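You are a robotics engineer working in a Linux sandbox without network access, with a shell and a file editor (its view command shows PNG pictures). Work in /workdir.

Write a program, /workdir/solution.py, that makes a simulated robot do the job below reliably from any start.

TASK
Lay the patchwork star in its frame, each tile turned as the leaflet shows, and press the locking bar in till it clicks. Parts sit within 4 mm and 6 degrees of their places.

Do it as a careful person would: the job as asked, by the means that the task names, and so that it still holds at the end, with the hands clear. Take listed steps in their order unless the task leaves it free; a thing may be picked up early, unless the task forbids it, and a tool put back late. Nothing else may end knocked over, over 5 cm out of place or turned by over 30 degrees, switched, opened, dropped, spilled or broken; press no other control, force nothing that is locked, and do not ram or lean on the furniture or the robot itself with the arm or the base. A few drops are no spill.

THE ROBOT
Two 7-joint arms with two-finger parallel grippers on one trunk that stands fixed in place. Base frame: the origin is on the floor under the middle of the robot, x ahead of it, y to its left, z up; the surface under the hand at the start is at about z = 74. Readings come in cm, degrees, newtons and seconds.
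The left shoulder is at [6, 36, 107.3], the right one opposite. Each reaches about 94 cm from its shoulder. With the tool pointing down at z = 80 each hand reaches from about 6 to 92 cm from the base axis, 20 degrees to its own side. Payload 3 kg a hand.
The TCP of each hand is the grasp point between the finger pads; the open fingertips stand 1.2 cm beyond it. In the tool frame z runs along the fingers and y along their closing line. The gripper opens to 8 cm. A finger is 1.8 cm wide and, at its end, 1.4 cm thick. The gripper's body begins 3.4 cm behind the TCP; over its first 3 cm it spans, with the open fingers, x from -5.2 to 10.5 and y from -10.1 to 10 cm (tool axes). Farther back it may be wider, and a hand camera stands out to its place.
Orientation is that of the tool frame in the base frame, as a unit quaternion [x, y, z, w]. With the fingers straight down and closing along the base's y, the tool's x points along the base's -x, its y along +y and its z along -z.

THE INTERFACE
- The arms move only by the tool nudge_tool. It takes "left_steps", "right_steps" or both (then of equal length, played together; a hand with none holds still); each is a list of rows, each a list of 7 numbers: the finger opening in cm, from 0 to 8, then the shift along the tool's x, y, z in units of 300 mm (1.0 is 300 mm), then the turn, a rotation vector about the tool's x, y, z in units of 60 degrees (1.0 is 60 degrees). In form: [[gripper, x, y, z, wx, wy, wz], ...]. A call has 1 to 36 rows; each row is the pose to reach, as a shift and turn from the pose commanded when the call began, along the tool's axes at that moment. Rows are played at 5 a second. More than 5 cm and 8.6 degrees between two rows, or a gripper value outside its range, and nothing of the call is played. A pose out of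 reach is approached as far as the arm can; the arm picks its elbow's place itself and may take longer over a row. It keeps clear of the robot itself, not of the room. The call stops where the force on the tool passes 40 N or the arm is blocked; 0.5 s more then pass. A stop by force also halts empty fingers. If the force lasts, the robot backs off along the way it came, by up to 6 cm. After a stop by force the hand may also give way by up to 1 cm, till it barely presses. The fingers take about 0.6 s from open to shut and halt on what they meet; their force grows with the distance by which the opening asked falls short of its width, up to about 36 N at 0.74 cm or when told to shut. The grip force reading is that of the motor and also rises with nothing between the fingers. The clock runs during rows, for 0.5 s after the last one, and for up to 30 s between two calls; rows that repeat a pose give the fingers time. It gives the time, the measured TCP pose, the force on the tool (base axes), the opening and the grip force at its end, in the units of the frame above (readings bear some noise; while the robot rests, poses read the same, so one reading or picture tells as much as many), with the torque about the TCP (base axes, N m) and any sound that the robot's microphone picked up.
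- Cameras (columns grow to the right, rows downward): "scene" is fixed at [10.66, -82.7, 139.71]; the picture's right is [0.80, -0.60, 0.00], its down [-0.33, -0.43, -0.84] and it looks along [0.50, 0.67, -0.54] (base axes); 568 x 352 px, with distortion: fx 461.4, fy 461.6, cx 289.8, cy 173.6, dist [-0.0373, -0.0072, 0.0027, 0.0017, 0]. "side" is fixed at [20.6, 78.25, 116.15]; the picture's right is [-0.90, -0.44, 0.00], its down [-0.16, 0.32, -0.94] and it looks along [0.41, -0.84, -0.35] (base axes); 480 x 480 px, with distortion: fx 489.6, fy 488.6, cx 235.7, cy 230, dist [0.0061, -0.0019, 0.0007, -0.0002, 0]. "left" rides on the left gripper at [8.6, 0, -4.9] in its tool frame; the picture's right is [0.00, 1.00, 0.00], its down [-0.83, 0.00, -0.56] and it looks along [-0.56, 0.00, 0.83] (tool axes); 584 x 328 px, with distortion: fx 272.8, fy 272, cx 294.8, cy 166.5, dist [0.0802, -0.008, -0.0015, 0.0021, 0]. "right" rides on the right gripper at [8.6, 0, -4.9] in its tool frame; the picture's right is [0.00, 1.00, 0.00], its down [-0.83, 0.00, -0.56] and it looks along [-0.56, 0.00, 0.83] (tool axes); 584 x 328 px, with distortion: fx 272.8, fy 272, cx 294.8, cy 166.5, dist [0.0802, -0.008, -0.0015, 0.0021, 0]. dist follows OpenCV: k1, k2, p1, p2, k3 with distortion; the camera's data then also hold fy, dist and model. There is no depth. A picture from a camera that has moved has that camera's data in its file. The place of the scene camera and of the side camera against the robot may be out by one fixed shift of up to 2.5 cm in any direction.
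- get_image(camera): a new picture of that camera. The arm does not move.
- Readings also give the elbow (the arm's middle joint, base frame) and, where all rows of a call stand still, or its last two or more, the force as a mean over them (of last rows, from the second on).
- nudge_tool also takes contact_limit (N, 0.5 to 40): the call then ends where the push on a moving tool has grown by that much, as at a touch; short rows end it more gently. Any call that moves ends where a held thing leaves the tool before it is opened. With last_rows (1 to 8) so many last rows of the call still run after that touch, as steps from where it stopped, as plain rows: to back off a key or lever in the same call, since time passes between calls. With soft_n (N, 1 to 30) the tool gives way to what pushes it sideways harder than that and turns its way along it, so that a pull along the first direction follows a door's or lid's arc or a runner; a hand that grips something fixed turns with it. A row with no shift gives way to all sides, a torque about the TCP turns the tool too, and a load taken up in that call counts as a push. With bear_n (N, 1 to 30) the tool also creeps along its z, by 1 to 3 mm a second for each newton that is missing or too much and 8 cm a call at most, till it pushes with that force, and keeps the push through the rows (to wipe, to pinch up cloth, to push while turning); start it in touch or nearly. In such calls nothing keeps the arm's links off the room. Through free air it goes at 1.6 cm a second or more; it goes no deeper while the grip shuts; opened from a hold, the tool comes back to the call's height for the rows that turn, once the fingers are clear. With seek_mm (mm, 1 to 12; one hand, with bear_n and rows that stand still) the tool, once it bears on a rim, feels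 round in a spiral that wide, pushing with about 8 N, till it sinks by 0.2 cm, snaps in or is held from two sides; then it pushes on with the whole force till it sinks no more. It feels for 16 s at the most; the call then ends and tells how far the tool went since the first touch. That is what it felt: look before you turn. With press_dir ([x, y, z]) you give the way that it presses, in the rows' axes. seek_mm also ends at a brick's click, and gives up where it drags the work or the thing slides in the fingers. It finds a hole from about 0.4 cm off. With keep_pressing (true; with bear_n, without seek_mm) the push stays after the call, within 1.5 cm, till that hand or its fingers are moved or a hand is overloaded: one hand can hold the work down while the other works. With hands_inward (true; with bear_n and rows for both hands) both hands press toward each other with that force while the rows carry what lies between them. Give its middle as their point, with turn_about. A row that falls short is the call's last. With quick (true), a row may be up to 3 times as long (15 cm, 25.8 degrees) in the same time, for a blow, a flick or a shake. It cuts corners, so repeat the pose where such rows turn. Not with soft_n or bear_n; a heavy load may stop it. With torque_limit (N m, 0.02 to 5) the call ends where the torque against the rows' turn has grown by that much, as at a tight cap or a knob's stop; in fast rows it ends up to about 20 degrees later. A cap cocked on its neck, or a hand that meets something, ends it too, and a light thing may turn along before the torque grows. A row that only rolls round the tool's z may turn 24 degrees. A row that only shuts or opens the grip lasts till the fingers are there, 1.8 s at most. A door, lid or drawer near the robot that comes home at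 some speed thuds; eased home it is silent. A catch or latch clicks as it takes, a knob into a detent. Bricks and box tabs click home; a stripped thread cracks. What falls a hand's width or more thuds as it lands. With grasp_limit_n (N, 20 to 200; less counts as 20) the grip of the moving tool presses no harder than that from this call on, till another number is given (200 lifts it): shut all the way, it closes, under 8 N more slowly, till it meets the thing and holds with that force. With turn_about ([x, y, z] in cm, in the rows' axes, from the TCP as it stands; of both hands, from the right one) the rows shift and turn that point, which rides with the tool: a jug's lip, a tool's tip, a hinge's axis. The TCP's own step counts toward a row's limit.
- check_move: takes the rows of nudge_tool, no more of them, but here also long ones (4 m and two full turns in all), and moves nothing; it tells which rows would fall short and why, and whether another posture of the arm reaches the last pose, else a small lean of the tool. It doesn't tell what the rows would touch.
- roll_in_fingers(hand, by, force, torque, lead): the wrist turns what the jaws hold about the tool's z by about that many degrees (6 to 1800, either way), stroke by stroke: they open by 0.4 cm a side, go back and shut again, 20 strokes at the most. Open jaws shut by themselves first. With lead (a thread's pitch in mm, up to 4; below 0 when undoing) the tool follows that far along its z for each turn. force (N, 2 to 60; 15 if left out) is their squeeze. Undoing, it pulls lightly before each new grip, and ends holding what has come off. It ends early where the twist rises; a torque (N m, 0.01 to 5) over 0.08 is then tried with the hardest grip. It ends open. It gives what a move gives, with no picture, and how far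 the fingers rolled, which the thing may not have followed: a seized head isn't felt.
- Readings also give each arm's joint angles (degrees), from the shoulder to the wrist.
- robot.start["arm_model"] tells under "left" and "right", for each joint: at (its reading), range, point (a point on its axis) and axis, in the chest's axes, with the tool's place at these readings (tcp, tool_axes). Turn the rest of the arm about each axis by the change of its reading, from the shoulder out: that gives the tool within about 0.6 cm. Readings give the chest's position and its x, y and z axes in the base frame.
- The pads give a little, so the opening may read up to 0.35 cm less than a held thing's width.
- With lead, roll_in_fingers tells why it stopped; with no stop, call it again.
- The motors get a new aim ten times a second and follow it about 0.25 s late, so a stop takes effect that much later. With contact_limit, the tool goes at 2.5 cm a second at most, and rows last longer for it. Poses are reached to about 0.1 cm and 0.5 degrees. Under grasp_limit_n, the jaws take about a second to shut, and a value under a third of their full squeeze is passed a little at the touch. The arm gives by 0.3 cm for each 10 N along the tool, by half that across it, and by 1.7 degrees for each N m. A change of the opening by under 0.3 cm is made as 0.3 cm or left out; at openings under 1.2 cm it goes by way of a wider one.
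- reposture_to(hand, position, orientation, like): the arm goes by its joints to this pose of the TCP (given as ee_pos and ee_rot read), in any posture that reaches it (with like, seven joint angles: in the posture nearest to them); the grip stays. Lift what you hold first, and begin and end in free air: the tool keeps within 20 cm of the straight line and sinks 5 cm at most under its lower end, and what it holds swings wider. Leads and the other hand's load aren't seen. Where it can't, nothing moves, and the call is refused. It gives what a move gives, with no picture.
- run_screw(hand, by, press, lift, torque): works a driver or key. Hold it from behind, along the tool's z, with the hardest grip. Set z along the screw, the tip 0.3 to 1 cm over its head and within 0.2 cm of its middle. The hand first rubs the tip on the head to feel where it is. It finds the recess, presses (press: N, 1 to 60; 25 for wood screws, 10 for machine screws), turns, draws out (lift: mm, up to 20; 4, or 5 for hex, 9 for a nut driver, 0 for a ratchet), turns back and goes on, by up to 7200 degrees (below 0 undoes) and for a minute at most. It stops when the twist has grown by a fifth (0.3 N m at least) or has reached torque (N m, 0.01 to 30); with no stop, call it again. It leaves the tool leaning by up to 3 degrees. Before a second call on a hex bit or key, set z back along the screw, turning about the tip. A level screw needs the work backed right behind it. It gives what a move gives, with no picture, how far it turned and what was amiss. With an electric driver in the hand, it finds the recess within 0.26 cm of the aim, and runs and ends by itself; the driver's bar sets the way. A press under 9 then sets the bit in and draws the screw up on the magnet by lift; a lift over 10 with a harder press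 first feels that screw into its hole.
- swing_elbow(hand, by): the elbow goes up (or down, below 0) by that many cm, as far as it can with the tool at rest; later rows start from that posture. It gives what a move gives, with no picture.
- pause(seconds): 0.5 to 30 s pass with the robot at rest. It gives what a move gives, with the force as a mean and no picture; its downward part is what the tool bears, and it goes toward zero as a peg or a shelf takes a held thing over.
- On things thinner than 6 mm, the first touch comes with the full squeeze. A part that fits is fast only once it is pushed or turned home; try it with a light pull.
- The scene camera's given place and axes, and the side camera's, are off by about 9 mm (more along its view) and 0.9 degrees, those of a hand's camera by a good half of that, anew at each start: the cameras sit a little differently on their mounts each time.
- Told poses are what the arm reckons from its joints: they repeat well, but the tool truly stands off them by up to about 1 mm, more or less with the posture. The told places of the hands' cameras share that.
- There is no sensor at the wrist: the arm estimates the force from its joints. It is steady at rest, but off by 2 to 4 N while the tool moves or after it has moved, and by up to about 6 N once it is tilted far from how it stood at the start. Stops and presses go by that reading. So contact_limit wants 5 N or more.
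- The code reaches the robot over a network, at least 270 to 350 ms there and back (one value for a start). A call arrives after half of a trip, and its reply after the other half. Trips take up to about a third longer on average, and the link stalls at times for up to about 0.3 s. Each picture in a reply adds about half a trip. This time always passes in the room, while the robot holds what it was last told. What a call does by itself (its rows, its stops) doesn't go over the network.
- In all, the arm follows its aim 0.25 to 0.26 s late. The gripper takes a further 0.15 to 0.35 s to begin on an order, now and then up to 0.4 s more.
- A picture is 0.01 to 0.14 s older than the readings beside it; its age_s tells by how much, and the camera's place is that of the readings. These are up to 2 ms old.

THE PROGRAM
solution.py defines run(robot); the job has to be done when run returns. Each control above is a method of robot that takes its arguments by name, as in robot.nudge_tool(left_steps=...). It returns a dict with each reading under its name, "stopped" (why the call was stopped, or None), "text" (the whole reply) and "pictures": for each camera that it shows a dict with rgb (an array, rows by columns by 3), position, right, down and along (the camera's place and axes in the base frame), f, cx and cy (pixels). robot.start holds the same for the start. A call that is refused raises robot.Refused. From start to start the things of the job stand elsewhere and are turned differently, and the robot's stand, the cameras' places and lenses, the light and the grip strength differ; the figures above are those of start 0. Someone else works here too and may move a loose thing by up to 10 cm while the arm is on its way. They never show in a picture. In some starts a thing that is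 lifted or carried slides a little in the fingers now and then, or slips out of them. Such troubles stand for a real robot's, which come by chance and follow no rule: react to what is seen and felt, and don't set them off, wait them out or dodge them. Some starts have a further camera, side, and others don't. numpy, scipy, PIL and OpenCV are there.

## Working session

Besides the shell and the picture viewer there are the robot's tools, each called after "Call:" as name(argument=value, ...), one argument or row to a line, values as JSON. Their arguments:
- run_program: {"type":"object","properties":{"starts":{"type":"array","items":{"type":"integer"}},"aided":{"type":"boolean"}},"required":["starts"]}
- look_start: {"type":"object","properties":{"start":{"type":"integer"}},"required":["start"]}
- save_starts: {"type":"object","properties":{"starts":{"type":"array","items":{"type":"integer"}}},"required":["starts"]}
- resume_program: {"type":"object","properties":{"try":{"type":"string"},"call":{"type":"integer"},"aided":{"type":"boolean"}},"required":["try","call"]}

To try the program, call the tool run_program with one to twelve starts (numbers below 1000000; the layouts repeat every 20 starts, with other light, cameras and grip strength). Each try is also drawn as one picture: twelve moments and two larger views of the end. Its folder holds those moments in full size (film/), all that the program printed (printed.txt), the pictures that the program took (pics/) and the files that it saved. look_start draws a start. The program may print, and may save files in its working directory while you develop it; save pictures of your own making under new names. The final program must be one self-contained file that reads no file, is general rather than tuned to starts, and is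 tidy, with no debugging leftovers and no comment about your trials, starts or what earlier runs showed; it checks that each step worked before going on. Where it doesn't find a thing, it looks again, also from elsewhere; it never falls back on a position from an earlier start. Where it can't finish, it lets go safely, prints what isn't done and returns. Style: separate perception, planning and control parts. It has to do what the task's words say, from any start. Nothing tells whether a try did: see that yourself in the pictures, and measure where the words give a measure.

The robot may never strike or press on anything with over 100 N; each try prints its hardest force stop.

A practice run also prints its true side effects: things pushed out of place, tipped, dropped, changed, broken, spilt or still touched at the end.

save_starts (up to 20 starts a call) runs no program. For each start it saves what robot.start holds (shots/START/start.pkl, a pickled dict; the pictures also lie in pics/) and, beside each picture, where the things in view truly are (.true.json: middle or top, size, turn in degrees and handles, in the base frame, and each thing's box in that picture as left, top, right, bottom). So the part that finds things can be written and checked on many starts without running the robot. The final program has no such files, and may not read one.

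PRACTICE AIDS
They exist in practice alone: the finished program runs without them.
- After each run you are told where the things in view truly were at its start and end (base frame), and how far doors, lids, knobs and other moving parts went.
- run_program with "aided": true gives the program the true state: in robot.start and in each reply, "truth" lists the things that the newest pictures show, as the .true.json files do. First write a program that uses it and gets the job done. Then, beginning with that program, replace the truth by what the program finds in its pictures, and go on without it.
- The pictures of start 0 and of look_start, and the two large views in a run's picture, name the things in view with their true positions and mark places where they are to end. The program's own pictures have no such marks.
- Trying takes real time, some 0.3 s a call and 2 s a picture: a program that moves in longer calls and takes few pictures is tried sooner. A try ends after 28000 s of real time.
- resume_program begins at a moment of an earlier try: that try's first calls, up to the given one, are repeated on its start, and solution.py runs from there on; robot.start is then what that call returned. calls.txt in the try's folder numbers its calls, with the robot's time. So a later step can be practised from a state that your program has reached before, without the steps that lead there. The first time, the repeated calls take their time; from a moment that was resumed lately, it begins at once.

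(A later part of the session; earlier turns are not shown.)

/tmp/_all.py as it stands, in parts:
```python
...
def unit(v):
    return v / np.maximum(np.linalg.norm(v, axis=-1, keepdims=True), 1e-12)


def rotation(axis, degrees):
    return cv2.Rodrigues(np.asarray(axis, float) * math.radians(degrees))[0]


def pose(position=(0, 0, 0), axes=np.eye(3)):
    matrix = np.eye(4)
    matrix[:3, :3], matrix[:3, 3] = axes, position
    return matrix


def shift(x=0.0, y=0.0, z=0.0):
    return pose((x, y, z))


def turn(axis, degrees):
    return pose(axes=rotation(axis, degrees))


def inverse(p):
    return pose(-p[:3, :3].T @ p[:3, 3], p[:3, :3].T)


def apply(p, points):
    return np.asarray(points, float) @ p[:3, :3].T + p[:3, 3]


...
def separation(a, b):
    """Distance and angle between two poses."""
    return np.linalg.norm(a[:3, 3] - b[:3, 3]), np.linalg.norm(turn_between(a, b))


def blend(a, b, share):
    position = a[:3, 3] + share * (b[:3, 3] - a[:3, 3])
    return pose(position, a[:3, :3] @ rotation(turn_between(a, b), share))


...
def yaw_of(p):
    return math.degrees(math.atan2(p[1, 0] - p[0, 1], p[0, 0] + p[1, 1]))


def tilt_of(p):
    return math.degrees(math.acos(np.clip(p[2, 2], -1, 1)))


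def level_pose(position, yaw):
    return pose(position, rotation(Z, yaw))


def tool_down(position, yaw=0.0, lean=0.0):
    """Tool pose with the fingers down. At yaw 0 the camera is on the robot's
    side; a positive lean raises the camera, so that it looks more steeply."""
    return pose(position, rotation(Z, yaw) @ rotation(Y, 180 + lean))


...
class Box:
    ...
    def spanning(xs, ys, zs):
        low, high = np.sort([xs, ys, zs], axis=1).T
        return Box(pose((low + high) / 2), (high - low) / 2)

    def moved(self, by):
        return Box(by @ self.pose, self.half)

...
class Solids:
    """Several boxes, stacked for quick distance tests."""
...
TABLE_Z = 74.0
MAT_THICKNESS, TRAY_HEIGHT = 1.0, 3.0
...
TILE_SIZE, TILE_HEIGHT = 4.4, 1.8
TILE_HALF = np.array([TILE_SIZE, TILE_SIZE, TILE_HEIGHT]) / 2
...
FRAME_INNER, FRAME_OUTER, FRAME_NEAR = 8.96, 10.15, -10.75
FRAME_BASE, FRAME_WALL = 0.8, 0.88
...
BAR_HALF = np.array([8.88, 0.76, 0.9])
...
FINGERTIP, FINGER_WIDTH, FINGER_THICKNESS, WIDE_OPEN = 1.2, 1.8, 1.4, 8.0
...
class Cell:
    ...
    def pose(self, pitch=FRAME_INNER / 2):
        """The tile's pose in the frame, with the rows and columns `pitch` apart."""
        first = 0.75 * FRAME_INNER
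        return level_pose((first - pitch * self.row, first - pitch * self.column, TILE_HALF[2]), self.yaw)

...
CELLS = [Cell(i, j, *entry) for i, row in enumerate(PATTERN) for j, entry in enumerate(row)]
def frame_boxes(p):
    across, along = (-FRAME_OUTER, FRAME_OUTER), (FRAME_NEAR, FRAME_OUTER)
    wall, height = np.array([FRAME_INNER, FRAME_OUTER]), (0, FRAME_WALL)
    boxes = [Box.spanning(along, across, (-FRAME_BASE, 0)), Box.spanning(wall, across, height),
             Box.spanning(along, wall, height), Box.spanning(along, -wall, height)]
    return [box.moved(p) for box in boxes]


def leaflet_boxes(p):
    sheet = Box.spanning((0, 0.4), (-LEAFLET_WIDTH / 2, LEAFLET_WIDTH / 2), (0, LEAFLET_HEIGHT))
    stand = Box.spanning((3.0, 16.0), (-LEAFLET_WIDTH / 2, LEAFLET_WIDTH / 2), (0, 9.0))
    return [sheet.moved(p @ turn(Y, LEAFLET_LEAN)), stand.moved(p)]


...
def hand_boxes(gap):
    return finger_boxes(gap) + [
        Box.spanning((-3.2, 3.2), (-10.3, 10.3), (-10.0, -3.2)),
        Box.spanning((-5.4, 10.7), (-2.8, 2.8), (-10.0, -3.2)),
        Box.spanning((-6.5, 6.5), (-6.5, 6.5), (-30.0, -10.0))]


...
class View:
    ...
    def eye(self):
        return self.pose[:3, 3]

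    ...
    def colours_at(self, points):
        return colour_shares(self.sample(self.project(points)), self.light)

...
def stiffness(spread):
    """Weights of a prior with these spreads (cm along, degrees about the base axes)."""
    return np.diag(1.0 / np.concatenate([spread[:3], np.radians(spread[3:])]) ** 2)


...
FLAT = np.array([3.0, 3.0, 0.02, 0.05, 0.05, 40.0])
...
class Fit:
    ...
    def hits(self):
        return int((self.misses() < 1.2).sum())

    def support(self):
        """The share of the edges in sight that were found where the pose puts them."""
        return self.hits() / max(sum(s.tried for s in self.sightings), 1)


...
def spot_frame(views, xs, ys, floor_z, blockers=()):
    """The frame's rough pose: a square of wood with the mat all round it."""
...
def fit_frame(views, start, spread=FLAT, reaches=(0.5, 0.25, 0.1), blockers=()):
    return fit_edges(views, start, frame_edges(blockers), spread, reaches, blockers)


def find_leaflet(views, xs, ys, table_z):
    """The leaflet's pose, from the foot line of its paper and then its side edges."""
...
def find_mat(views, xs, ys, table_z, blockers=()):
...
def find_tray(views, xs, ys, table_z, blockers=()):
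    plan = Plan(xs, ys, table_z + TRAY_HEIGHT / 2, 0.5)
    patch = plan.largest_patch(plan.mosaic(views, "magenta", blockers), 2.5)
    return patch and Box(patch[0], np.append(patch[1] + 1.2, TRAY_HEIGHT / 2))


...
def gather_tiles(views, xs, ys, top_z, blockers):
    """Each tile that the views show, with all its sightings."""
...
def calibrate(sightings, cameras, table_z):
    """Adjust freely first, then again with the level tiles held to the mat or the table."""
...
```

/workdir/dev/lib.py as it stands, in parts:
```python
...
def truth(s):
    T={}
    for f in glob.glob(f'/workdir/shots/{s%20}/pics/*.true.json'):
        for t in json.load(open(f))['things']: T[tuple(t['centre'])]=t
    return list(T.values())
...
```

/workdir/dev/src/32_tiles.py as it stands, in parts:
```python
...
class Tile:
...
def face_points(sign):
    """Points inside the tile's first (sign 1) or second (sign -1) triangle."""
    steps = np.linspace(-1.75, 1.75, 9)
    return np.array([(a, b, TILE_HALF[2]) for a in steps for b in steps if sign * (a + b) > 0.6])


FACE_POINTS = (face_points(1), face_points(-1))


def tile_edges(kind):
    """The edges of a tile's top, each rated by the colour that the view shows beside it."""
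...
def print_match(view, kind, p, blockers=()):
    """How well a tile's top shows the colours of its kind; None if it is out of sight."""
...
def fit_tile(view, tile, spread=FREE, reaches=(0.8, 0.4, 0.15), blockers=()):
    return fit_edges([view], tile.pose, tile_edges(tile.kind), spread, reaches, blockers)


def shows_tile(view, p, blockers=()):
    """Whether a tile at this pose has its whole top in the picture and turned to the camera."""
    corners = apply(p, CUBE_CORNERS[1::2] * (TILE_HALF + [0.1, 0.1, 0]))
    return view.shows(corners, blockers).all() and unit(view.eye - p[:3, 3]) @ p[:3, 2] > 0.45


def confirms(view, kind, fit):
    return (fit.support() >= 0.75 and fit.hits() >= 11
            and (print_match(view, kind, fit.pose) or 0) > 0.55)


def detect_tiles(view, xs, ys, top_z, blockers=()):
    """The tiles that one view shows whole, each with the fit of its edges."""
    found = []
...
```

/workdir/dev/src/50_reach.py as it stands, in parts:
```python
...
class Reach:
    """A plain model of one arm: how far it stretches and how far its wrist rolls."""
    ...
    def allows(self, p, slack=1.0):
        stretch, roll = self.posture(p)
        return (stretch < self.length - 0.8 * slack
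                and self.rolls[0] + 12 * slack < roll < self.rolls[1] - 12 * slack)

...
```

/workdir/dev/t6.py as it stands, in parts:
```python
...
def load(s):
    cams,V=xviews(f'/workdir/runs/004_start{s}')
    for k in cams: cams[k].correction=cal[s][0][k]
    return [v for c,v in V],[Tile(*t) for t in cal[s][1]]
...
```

View /workdir/view/sheet.png

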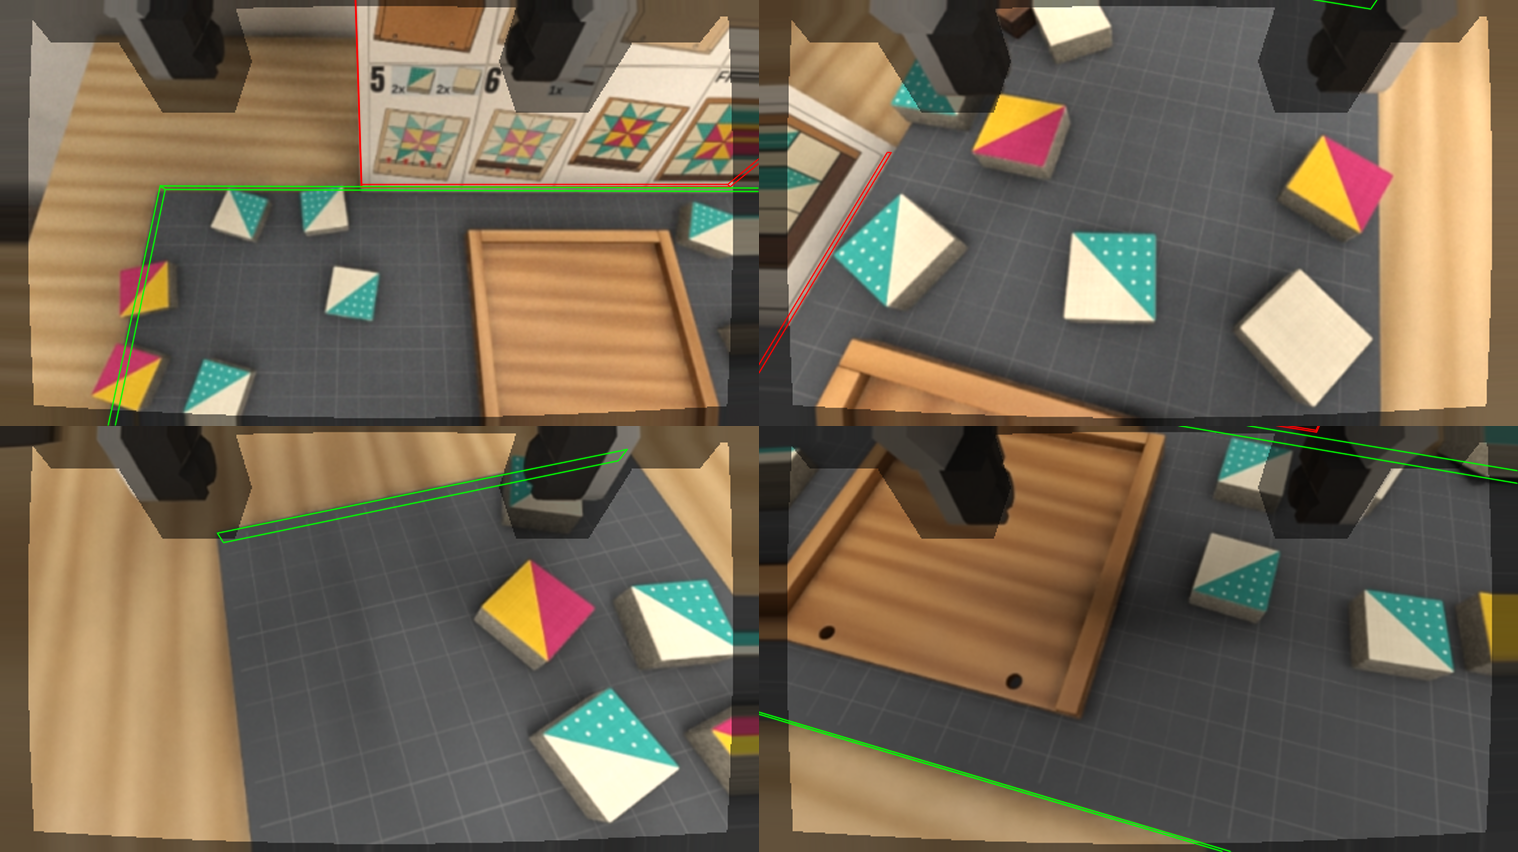

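```bash
cd /workdir && python3 - <<'EOF'
p='/workdir/dev/src/32_tiles.py'
s=open(p).read()
s=s.replace('''def confirms(view, kind, fit):
    return (fit.support() >= 0.75 and fit.hits() >= 11
            and (print_match(view, kind, fit.pose) or 0) > 0.55)
''','''def confirms(view, kind, fit):
    """Whether edges and print bear out a loose tile; a plain one must stand out all round."""
    if kind == "plain" and view.colours_at(apply(fit.pose, SURROUND))["cream"].mean() > 0.3:
        return False
    return (fit.support() >= 0.75 and fit.hits() >= 11
            and (print_match(view, kind, fit.pose) or 0) > 0.55)
''')
s=s.replace('''FACE_POINTS = (face_points(1), face_points(-1))
''','''FACE_POINTS = (face_points(1), face_points(-1))
SURROUND = np.array([rotation(Z, a) @ (2.6, b, TILE_HALF[2])
                     for a in (0, 90, 180, 270) for b in np.linspace(-1.8, 1.8, 7)])
''')
s=s.rstrip()+'''


def squared(p, axis, direction):
    """The pose turned the least that lays one of its axes along a direction, either way."""
    own = p[:3, axis]
    swing = np.cross(own, direction * np.sign(own @ direction))
    angle = math.degrees(math.asin(min(np.linalg.norm(swing), 1.0)))
    return pose(p[:3, 3], rotation(unit(swing), angle) @ p[:3, :3])


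def measure_held(view, kind, expected):
    """A tile's pose between the fingers, in the tool's axes; None if the view doesn't bear it out."""
    tool = view.tool
    flush = squared(expected, int(np.argmax(abs(expected[1, :2]))), Y)
    flush[1, 3] = 0.0
    trials = [(flush @ turn(Z, 0), (0.4, 0.05, 0.3, 0.5, 6.0, 0.5))]
    if separation(flush, expected)[1] > 3:
        trials += [(blend(flush, expected, k), (0.5, 0.1, 0.4, 4.0, 6.0, 8.0)) for k in (0.5, 1.0)]
    to_tool = np.kron(np.eye(2), tool[:3, :3].T)
    fits = [fit_tile(view, Tile(kind, tool @ start), to_tool.T @ stiffness(np.array(spread)) @ to_tool,
                     (0.6, 0.3, 0.12)) for start, spread in trials]
    best = max(fits, key=Fit.hits)
    return inverse(tool) @ best.pose if best.hits() >= 4 and best.support() > 0.6 else None


'''.replace("flush @ turn(Z, 0)","flush")
open(p,'w').write(s)
p='/workdir/dev/src/50_reach.py'
s=open(p).read()
s=s.replace("self.rolls[0] + 12 * slack < roll < self.rolls[1] - 12 * slack","self.rolls[0] + 4 * slack < roll < self.rolls[1] - 4 * slack")
open(p,'w').write(s)
EOF
cat > dev/src/38_scene.py <<'EOF'
# =============================================================================
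# Perception: the scene as the pictures have shown it so far
# =============================================================================
SEARCH_XS, SEARCH_YS = (30.0, 105.0), (-80.0, 65.0)
TRACKING = np.array([0.6, 0.6, 0.3, 4.0, 4.0, 8.0])
FRAME_TRACKING = np.array([0.1, 0.1, 0.02, 0.05, 0.05, 0.3])


def window(point, radius):
    return (point[0] - radius, point[0] + radius), (point[1] - radius, point[1] + radius)


class Scene:
    def __init__(self):
        self.table_z = TABLE_Z
        self.frame = self.leaflet = self.mat = self.tray = self.bar = None
        self.loose = []
        self.laid = {}

    @property
    def tile_top_z(self):
        return self.table_z + MAT_THICKNESS + TILE_HEIGHT

    def laid_boxes(self):
        return [Box(self.frame @ p, TILE_HALF) for p in self.laid.values()]

    def screens(self):
        """What hides the table from the cameras, and may itself look like tiles."""
        return ([] if self.leaflet is None else leaflet_boxes(self.leaflet)) + self.laid_boxes()

    def blockers(self):
        bar = [] if self.bar is None else [Box(self.bar, BAR_HALF + 0.2)]
        return self.screens() + bar + [tile.box() for tile in self.loose]

    def room(self, without=None):
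        """Everything that a hand has to keep clear of."""
        boxes = [Box.spanning((0, 200), (-200, 200), (self.table_z - 10, self.table_z))]
        boxes += [box for box in (self.mat, self.tray) if box is not None]
        if self.leaflet is not None:
            boxes += [Box(box.pose, box.half + 0.6) for box in leaflet_boxes(self.leaflet)]
        if self.frame is not None:
            boxes += frame_boxes(self.frame) + self.laid_boxes()
        if self.bar is not None and without is not self.bar:
            boxes.append(Box(self.bar, BAR_HALF + [0.1, 0.25, 0.25]))
        return Solids(boxes + [tile.box() for tile in self.loose if tile is not without])

    def ground(self, point, radius=0.0):
        """The height of the level surface under a disc; None where it spans a step."""
        floor = Box.spanning((FRAME_NEAR, FRAME_INNER), (-FRAME_INNER, FRAME_INNER), (-1, 0)).moved(self.frame)
        for box, rim in ((floor, FRAME_OUTER - FRAME_INNER), (self.mat, 0.0)):
            beyond = (abs(apply(inverse(box.pose), point)) - box.half)[:2].max()
            if beyond <= -radius:
                return box.pose[2, 3] + box.half[2]
            if beyond < radius + rim:
                return None
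        return self.table_z

    def find_fixtures(self, views):
        """Find the frame, the leaflet, the mat and the tray; tells whether frame and mat are known."""
        floor_z = self.table_z + MAT_THICKNESS + FRAME_BASE
        rough = spot_frame(views, SEARCH_XS, (-45, 45), floor_z)
        if rough is None:
            return False
        self.frame = fit_frame(views, rough, reaches=(1.0, 0.5, 0.25, 0.1), blockers=self.blockers()).pose
        x, y = self.frame[:2, 3]
        leaflet = find_leaflet(views, (x + 8, x + 28), (y - 45, y + 45), self.table_z)
        self.leaflet = self.leaflet if leaflet is None else leaflet
        self.mat = find_mat(views, SEARCH_XS, SEARCH_YS, self.table_z, self.screens()) or self.mat
        self.tray = find_tray(views, SEARCH_XS, SEARCH_YS, self.table_z, self.screens()) or self.tray
        return self.mat is not None

    def find_tiles(self, views, cameras):
        """Find the loose tiles in many views and, by them, the seats of the cameras."""
        sightings = gather_tiles(views, SEARCH_XS, SEARCH_YS, self.tile_top_z, self.screens())
        if cameras:
            self.table_z = calibrate(sightings, cameras, self.table_z)
        self.loose = list(sightings)
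        for tile in self.loose:
            if len(sightings[tile]) == 1 or not cameras:
                self.settle(tile, sightings[tile][0].view)

    def settle(self, tile, view):
        """Lay a tile that is all but level flat on what is under it, if the view agrees."""
        ground = self.ground(tile.pose[:3, 3])
        if ground is None or tilt_of(tile.pose) > 6 or abs(tile.pose[2, 3] - ground - TILE_HALF[2]) > 0.7:
            return
        way = tile.pose[:3, 3] - view.eye
        middle = view.eye + way * (ground + TILE_HALF[2] - view.eye[2]) / way[2]
        fit = fit_tile(view, Tile(tile.kind, level_pose(middle, yaw_of(tile.pose))), FLAT, (0.3, 0.15))
        if fit.support() > 0.85:
            tile.pose = fit.pose

    def update_tiles(self, view, around, radius):
        """Bring the loose tiles near a point up to date with a view."""
        unseen, seen = [], []
        for tile in list(self.loose):
            near = np.linalg.norm((tile.pose[:3, 3] - around)[:2]) < radius
            if not near or not shows_tile(view, tile.pose, self.screens()):
                unseen.append(tile)
                continue
            fit = fit_tile(view, tile, TRACKING)
            if confirms(view, tile.kind, fit):
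                tile.pose = fit.pose
                self.settle(tile, view)
                seen.append(tile)
            else:
                self.loose.remove(tile)
        known = self.screens() + [tile.box() for tile in seen]
        for tile, _ in detect_tiles(view, *window(around, radius + 4), self.tile_top_z, known):
            def distance(other):
                return np.linalg.norm((other.pose - tile.pose)[:3, 3])
            if any(distance(other) < 1.7 for other in seen):
                continue
            self.settle(tile, view)
            rivals = [other for other in unseen if other in self.loose
                      and (distance(other) < 3.0 or other.kind == tile.kind and self.missing(tile.kind) <= 0)]
            if rivals:
                self.loose.remove(min(rivals, key=distance))
            self.loose.append(tile)

    def missing(self, kind):
        """How many tiles of a kind are neither laid nor known to lie about."""
        return (sum(cell.kind == kind and cell not in self.laid for cell in CELLS)
                - sum(tile.kind == kind for tile in self.loose))

    def track_frame(self, views):
        """Refine the frame's pose; False if the views show it isn't there any more."""
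        fit = fit_frame(views, self.frame, FRAME_TRACKING, (0.3, 0.12), self.blockers())
        if sum(sighting.tried for sighting in fit.sightings) < 8:
            return True
        if fit.support() > 0.6:
            self.frame = fit.pose
        return fit.support() > 0.45

    def measure_laid(self, view, cell, expected):
        """A tile's pose in the frame, looked for near an expected one; None if it isn't there."""
        fit = fit_tile(view, Tile(cell.kind, self.frame @ expected), FLAT, (0.7, 0.3, 0.12))
        if fit.hits() >= 6 and (print_match(view, cell.kind, fit.pose) or 0) > 0.55:
            return inverse(self.frame) @ fit.pose
        return None


EOF
cat > dev/src/52_tiles_plan.py <<'EOF'
# =============================================================================
# Planning: taking, laying and setting aside tiles
# =============================================================================
HOVER = 4.5            # the hand looks from this far before it grips
TILE_GRIP_DEPTH = 1.35
RELEASE_OPENING = TILE_SIZE + 0.6
LAY_PITCH = 4.43       # a little closer than the cells, which leaves room for the last tile and the bar
LAY_SHORT = 2.1        # a tile is set down this far before its cell, so the far finger has room
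LAY_ASIDE = 0.6        # it comes down this far from its left neighbour, then slides up to it
CARRY_CLEARANCE = 0.9
LEAST_GAP = 0.15
LEANS = (0, 8, -8, 16, -16, 25, -25, 34)


def fingertip_drop(tool):
    """How far the lowest corner of the fingertips lies under the TCP."""
    return -FINGERTIP * tool[2, 2] + FINGER_WIDTH / 2 * abs(tool[2, 0])


def top_grip(top_z, depth, yaw, lean):
    """The tool's pose, in a thing's axes, with the fingertips `depth` under its top."""
    tool = tool_down((0, 0, 0), yaw, lean)
    return shift(z=top_z - depth + fingertip_drop(tool)) @ tool


@dataclass
class Laying:
    """The tool's poses for putting a held tile down before its cell and pushing it home."""
    above: np.ndarray
    lowering: list
    pusher: np.ndarray


def pusher_pose(frame, tool, tile_place, direction):
    """Shut fingers, turned about like the tool, that touch a tile in the frame to push it along a direction."""
    local = squared(inverse(frame) @ tool, 1, direction)
    local[:3, 3] = tile_place - (TILE_HALF[0] + FINGER_THICKNESS) * direction
    local[2, 3] = TILE_HEIGHT - 1.1 + fingertip_drop(local)
    return frame @ local


def along_frame(frame, x=0.0, y=0.0, z=0.0):
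    return shift(*(frame[:3, :3] @ (x, y, z)))


def plan_laying(scene, room, reach, cell, held):
    """How a tile that sits at `held` in the tool goes into its cell; None if it can't as it is held."""
    frame, seat = scene.frame, cell.pose(LAY_PITCH)
    slide_height = FRAME_WALL + 0.25 if cell.column == 3 else 0.35
    for quarter in (0, 90, 180, 270) if cell.kind == "plain" else (0,):
        down = frame @ shift(x=-LAY_SHORT, z=0.03) @ seat @ turn(Z, quarter) @ inverse(held)
        if abs(down[:3, 1] @ frame[:3, 0]) < math.cos(math.radians(5)):
            continue
        above = along_frame(frame, y=-LAY_ASIDE, z=TILE_HEIGHT + CARRY_CLEARANCE) @ down
        pusher = pusher_pose(frame, down, seat[:3, 3], X)
        behind = along_frame(frame, x=-LAY_SHORT - 0.6) @ pusher
        if (all(reach.allows(p) for p in (above, down, pusher))
                and Solids(hand_boxes(RELEASE_OPENING)).gap(room, down) > 0.1
                and Solids(hand_boxes(0)).gap(room, behind) > LEAST_GAP):
            beside = shift(z=slide_height) @ down
            return Laying(above, [along_frame(frame, y=-LAY_ASIDE) @ beside, beside, down], pusher)
    return None


@dataclass
class Pick:
    """One way for one arm to grip a tile."""
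    side: str
    tile: Tile
    grip: np.ndarray       # the tool's pose in the tile's axes
    opening: float = WIDE_OPEN
    cost: float = 0.0

    @property
    def tool(self):
        return self.tile.pose @ self.grip

    @property
    def hover(self):
        return self.tool @ shift(z=-HOVER)

    def assess(self, room, reach):
        """Choose the opening and rate the grip; False if the hand doesn't get there."""
        if not (reach.allows(self.tool) and reach.allows(self.hover)):
            return False
        width = 2 * abs(self.grip[:3, 1]) @ TILE_HALF
        for play in (1.3, 0.7):
            self.opening = min(width + play, WIDE_OPEN)
            hand = Solids(hand_boxes(self.opening))
            gap = hand.gap(room, self.tool)
            if gap > LEAST_GAP and all(hand.gap(room, self.tool @ shift(z=-k)) > LEAST_GAP for k in (1.5, HOVER)):
                self.cost = (3 * max(0.4 - gap, 0) + (1.3 - play) + (180 - tilt_of(self.grip)) / 25
                             + (180 - tilt_of(self.tool)) / 50)
                return True
        return False


def flush_grips(depth=TILE_GRIP_DEPTH):
    return [top_grip(TILE_HALF[2], depth, yaw, lean) for lean in LEANS for yaw in (0, 90, 180, 270)]


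def makeshift_grips(tile):
    """Shallow, upright or askew grips, good enough to move a tile to a better place."""
    levelled = inverse(tile.pose) @ level_pose(tile.pose[:3, 3], yaw_of(tile.pose))
    yield from ((grip, 0.0) for grip in flush_grips())
    yield from ((grip, 1.0) for grip in flush_grips(0.7))
    for twist in (0, 12, -12, 24, -24):
        for depth in (TILE_GRIP_DEPTH, 0.8):
            yield from ((levelled @ turn(Z, twist) @ grip, 2.0 + abs(twist) / 8 + TILE_GRIP_DEPTH - depth)
                        for grip in flush_grips(depth))


def laying_grips(scene, reaches, cell, tile):
    """The arms and grips with which a tile can be laid straight into a cell."""
    room = scene.room(without=tile)
    return [(side, grip) for side, reach in reaches.items() for grip in flush_grips()
            if plan_laying(scene, room, reach, cell, inverse(grip))]


def direct_picks(scene, reaches, cell, tiles):
    picks = []
    usual = laying_grips(scene, reaches, cell, None)
    for tile in tiles:
        room = scene.room(without=tile)
        options = laying_grips(scene, reaches, cell, tile) if is_near_frame(scene, tile) else usual
        picks += [pick for pick in (Pick(side, tile, grip) for side, grip in options)
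                  if pick.assess(room, reaches[pick.side])]
    return picks


def makeshift_picks(scene, reaches, tiles):
    picks = []
    for tile, (side, reach) in itertools.product(tiles, reaches.items()):
        room, found = scene.room(without=tile), []
        for grip, drawback in makeshift_grips(tile):
            if len(found) >= 6:
                break
            pick = Pick(side, tile, grip)
            if pick.assess(room, reach):
                pick.cost += 10.0 + drawback
                found.append(pick)
        picks += found
    return picks


def is_near_frame(scene, tile):
    x, y, _ = apply(inverse(scene.frame), tile.pose[:3, 3])
    return FRAME_NEAR - 8.0 < x < FRAME_OUTER and abs(y) < FRAME_OUTER + 1.0


def tiles_in_the_way(scene, cell):
    """Loose tiles in the frame, on it, or where the fingers work at a cell."""
    x, y, _ = cell.pose()[:3, 3]
    zones = Solids([Box.spanning((FRAME_NEAR, FRAME_INNER), (-FRAME_INNER, FRAME_INNER), (0, 6)),
                    Box.spanning((x - 8.2, x), (y - 2.5, y + 2.5), (0.2, 6))])
    return [tile for tile in scene.loose if zones.gap(Solids([tile.box()]), scene.frame) < 0.1]


def resting_places(scene, room, near, use_frame):
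    """Free level spots round the frame, the nearest first."""
    disc = Solids([Box(np.eye(4), np.array([3.2, 3.2, 0.5]))])
    spots = []
    for x, y in itertools.product(np.arange(-22.0, 10.0, 1.5), np.arange(-33.0, 33.5, 1.5)):
        point = apply(scene.frame, (x, y, 0))
        ground = scene.ground(point, 3.3)
        in_front = x < 0 and abs(y) < FRAME_OUTER + 4 and x > FRAME_NEAR - 9
        if ground is not None and (use_frame or not (in_front or ground > scene.frame[2, 3] - 0.1)):
            spots.append(np.array([*point[:2], ground + TILE_HALF[2]]))
    spots.sort(key=lambda spot: np.linalg.norm(spot - near))
    return (spot for spot in spots if disc.gap(room, shift(*spot) @ shift(z=0.6)) > 0.9)


def plan_setting_aside(scene, reaches, side, tool, held, kind, cell):
    """Tool poses that put a held tile on a free spot, from where it can go into a cell of its kind."""
    room, reach = scene.room(), reaches[side]
    hand = Solids(hand_boxes(2 * abs(held[1, :3]) @ TILE_HALF + 1.0))
    needed = cell.kind == kind
    onward = laying_grips(scene, reaches, cell, None) if needed else []
    now = tool @ held
    for spot in resting_places(scene, room, now[:3, 3], use_frame=needed):
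        for turned in (0, 30, -30, 60, -60, 90, -90, 120, -120, 150, -150, 180):
            tile = Tile(kind, level_pose(spot, yaw_of(now) + turned))
            down = shift(z=0.05) @ tile.pose @ inverse(held)
            if not (reach.allows(down, 2.0) and hand.gap(room, down) > LEAST_GAP):
                continue
            picks = (Pick(other, tile, grip) for other, grip in onward)
            if not onward or any(reaches[pick.side].allows(pick.tool, 3.0) and pick.assess(room, reaches[pick.side])
                                 and pick.cost < 1.5 for pick in picks):
                yield down
                break


EOF
cat > dev/t11.py <<'EOF'
from lib import *
SCS=pickle.load(open('scenes.pkl','rb'))
def mk(s):
    d=SCS[s]; sc=Scene(); sc.table_z=d['tz']; sc.frame=d['frame']; sc.leaflet=d['leaflet']; sc.mat=Box(*d['mat']); sc.tray=Box(*d['tray']); sc.bar=d['bar']
    T=truth(s); sc.loose=[Tile(k,p) for k,p in d['tiles'] if min(np.linalg.norm(p[:2,3]-t['centre'][:2]) for t in T)<2]
    for t in T:
        if min(np.linalg.norm(a.pose[:2,3]-t['centre'][:2]) for a in sc.loose)>2: sc.loose.append(Tile({'pl':'plain','st':'star','pi':'pinwheel'}[t['name'][:2]],level_pose(t['centre'],t['yaw'])))
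    st=pickle.load(open(f'/workdir/shots/{s}/start.pkl','rb'))
    return sc,{k:Reach(st,k) for k in('left','right')}
if __name__=='__main__':
  for s in (map(int,sys.argv[1].split(',')) if len(sys.argv)>1 else range(20)):
    sc,R=mk(s); t0=time.time(); o=''
    for cell in CELLS:
        for k in range(4):
            tiles=[t for t in sc.loose if t.kind==cell.kind]; w=tiles_in_the_way(sc,cell)
            if w: tiles=w; o+='w'
            P=direct_picks(sc,R,cell,[t for t in tiles if t.kind==cell.kind])
            if P:
                p=min(P,key=lambda p:p.cost-3*is_near_frame(sc,p.tile)); sc.loose.remove(p.tile); sc.laid[cell]=cell.pose(); o+=p.side[0]+'%.1f '%p.cost; break
            P=makeshift_picks(sc,R,tiles)
            if not P: o+='NOPICK(%s) '%[t.pose[:3,3] for t in tiles]; sc.loose.remove(tiles[0]); sc.laid[cell]=cell.pose(); break
            p=min(P,key=lambda p:p.cost); sc.loose.remove(p.tile)
            d=next(plan_setting_aside(sc,R,p.side,p.tool,inverse(p.grip),p.tile.kind,cell),None)
            if d is None: o+='NOSPOT '; sc.laid[cell]=cell.pose(); break
            o+='[%s%.0f]'%(p.side[0],p.cost); sc.loose.append(Tile(p.tile.kind,shift(z=-.05)@d@inverse(p.grip)))
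        else: o+='LOOP '
    print(s,'%.0fs'%(time.time()-t0),o,flush=True)
EOF
cd dev && python3 t11.py
```

```text
0 4s l0.0 l0.0 r0.0 r0.0 l0.0 l0.0 l0.4 r0.0 r0.0 r0.0 l0.0 r0.0 r0.0 l0.7 [r14]r0.5 r0.0 
1 3s r0.0 r0.0 r0.0 r0.0 l0.0 r0.0 l0.0 r0.0 l0.0 l0.9 l0.5 l0.0 l0.0 l0.0 r1.0 l0.5 
2 2s l0.0 r0.0 r0.0 r0.0 l0.0 l0.0 r0.0 r0.0 l0.0 l0.0 r0.0 l0.0 l0.0 r0.0 l0.5 r1.8 
3 7s r0.0 l0.0 r0.0 l0.0 l0.0 l0.0 l0.0 l0.0 l0.0 r0.0 l0.0 r1.0 l0.4 r0.5 NOSPOT l0.5 
4 8s l1.1 l0.0 r0.0 l0.0 l0.0 l0.0 r0.0 l0.0 l0.0 l0.0 l1.6 r0.0 l0.0 r0.6 NOSPOT r0.0 
5 3s l0.0 l0.0 l0.0 l0.0 l0.0 l0.4 l0.0 r0.0 l0.0 l0.0 r0.0 r0.0 r0.0 l1.0 l0.5 l0.4 
6 4s l0.0 l0.0 r0.0 r0.0 l0.0 r1.1 r0.0 r0.0 l1.0 l0.0 l0.0 l0.0 r0.0 [r10]r1.5 [r11]r0.5 l0.0 
7 10s l0.0 r0.0 r0.0 r0.0 l0.0 l0.0 r0.0 r0.0 l0.0 [l12]l0.0 NOSPOT r0.0 l3.4 l0.0 NOSPOT l0.5 
8 5s l0.0 l0.0 l0.0 l0.5 l0.0 l0.0 r0.0 r0.0 r0.0 l0.0 r0.2 l0.0 l0.7 l0.0 r1.7 [r12]r0.0 
9 10s l0.4 l0.0 r0.0 r0.0 l0.0 r0.0 r0.0 r0.0 l0.0 l0.0 [l10]l0.0 r0.7 l0.0 r0.3 [l15]l0.0 NOSPOT 
10 5s l1.0 l0.0 r0.0 l0.0 r0.0 r0.0 l1.7 l0.0 l0.0 l0.0 [l10]l0.0 r0.0 r0.0 [l11]l0.0 r0.8 l0.0 
11 2s l0.0 l0.0 r0.0 r0.0 l0.0 r0.0 l0.0 r0.0 l0.0 l0.4 [l14]l0.0 r0.0 l0.5 l0.0 r0.0 r0.5 
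12 5s l0.0 r0.0 r0.0 r0.3 l0.0 r0.0 r0.0 r0.0 l0.6 l0.0 l0.0 [l11]l0.0 r0.0 [l11]l0.1 [r13]r1.5 r0.0 
13 3s r0.0 r0.0 r0.0 r0.0 r0.0 l0.0 r0.0 r0.0 l0.0 r0.7 [l11]l1.5 l0.0 l0.0 l0.0 l0.0 l0.3 
14 4s l0.5 l0.0 l0.0 r0.0 l0.0 l0.0 l0.0 l0.0 l1.0 r0.0 l0.0 r0.5 l0.0 r0.8 r0.7 l0.3 
15 8s l0.4 r0.0 l0.0 r0.0 l0.0 r0.0 l0.0 l0.0 r0.0 r0.0 NOSPOT r0.0 l0.0 r0.5 [l10]l0.5 l0.4 
16 4s l0.3 l0.0 r0.0 r0.5 l0.0 l0.0 r0.0 r0.0 l0.0 r0.0 l0.6 r0.0 l0.0 r0.0 l0.0 r0.0 
17 4s r0.0 r0.0 l0.0 r0.0 l0.0 r0.0 l0.0 l0.0 l0.0 r0.0 [l11]l1.5 r0.5 l0.0 r0.9 l1.0 l0.4 
18 4s r0.0 l0.0 l0.0 l0.0 l0.0 l0.0 l0.0 r0.0 r0.0 [r11]r0.0 [l11]l0.0 r0.0 l0.3 l0.0 r1.0 l0.4 
19 7s l0.0 r0.0 l0.0 l0.0 l0.0 r0.0 r0.0 r0.0 l0.0 [l10]l0.0 l0.0 r0.0 l0.0 l0.0 [l13]l0.0 r0.0 
```

```bash
cd /workdir/dev && sed -i "s/if d is None: o+='NOSPOT '/if d is None: o+='NOSPOT %s %s %s %s %s '%(cell,p.side,p.tile.pose[:3,3],inverse(p.grip)[:3,2],[(a,round(180-tilt_of(g))) for a,g in laying_grips(sc,R,cell,None)])/" t11.py && python3 t11.py 3,4,7,9,15 | grep -o "NOSPOT[^]]*][^]]*][^]]*]"
```

```text
NOSPOT the star tile of row 4, place 3 left [83.76 27.18 75.45] [-0.58  0.15 -0.8 ] [('left', 0), ('left', 8), ('left', 8), ('left', 16), ('left', 16), ('left', 25), ('left', 25), ('left', 34), ('right', 0), ('right', 8), ('right', 8), ('right', 16), ('right', 16), ('right', 25), ('right', 25), ('right', 25), ('right', 34)]
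NOSPOT the star tile of row 4, place 3 left [77.59 32.09 75.93] [-0.48  0.22 -0.85] [('left', 0), ('left', 8), ('left', 8), ('left', 16), ('left', 16), ('left', 25), ('left', 25), ('left', 34), ('right', 0), ('right', 8), ('right', 8), ('right', 16), ('right', 16), ('right', 25), ('right', 25), ('right', 34)]
NOSPOT the pinwheel tile of row 3, place 3 right [ 87.87 -36.11  75.63] [ 0.57  0.32 -0.76] [('left', 0), ('left', 8), ('left', 8), ('left', 16), ('left', 16), ('left', 25), ('right', 0), ('right', 8), ('right', 8), ('right', 8), ('right', 16), ('right', 16), ('right', 16), ('right', 25), ('right', 25), ('right', 25), ('right', 34)]
NOSPOT the star tile of row 4, place 3 left [88.42 22.79 75.72] [-0.57  0.2  -0.8 ] [('left', 0), ('left', 8), ('left', 8), ('left', 16), ('left', 16), ('left', 25), ('right', 0), ('right', 8), ('right', 8), ('right', 8), ('right', 16), ('right', 16), ('right', 16), ('right', 25), ('right', 25), ('right', 34)]
NOSPOT the plain tile of row 4, place 4 right [ 82.86 -34.46  75.78] [-0.54 -0.28 -0.79] [('left', 0), ('left', 0), ('left', 0), ('left', 0), ('left', 8), ('left', 8), ('left', 8), ('left', 8), ('left', 8), ('left', 8), ('left', 8), ('left', 8), ('left', 16), ('left', 16), ('left', 16), ('left', 16), ('left', 16), ('left', 16), ('left', 16), ('left', 16), ('right', 0), ('right', 0), ('right', 0), ('right', 0), ('right', 8), ('right', 8), ('right', 8), ('right', 8), ('right', 8), ('right', 8), ('right', 8), ('right', 8), ('right', 16), ('right', 16), ('right', 16), ('right', 16), ('right', 16), ('right', 16), ('right', 16), ('right', 16), ('right', 25), ('right', 25), ('right', 25), ('right', 25), ('right', 25), ('right', 25), ('right', 25), ('right', 25), ('right', 34), ('right', 34), ('right', 34), ('right', 34)]
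NOSPOT the pinwheel tile of row 3, place 3 left [78.65 19.91 75.43] [-0.24  0.3  -0.92] [('left', 0), ('left', 8), ('left', 8), ('left', 16), ('left', 16), ('left', 25), ('right', 0), ('right', 8), ('right', 8), ('right', 8), ('right', 16), ('right', 16), ('right', 16), ('right', 25), ('right', 25), ('right', 25), ('right', 34)]
```

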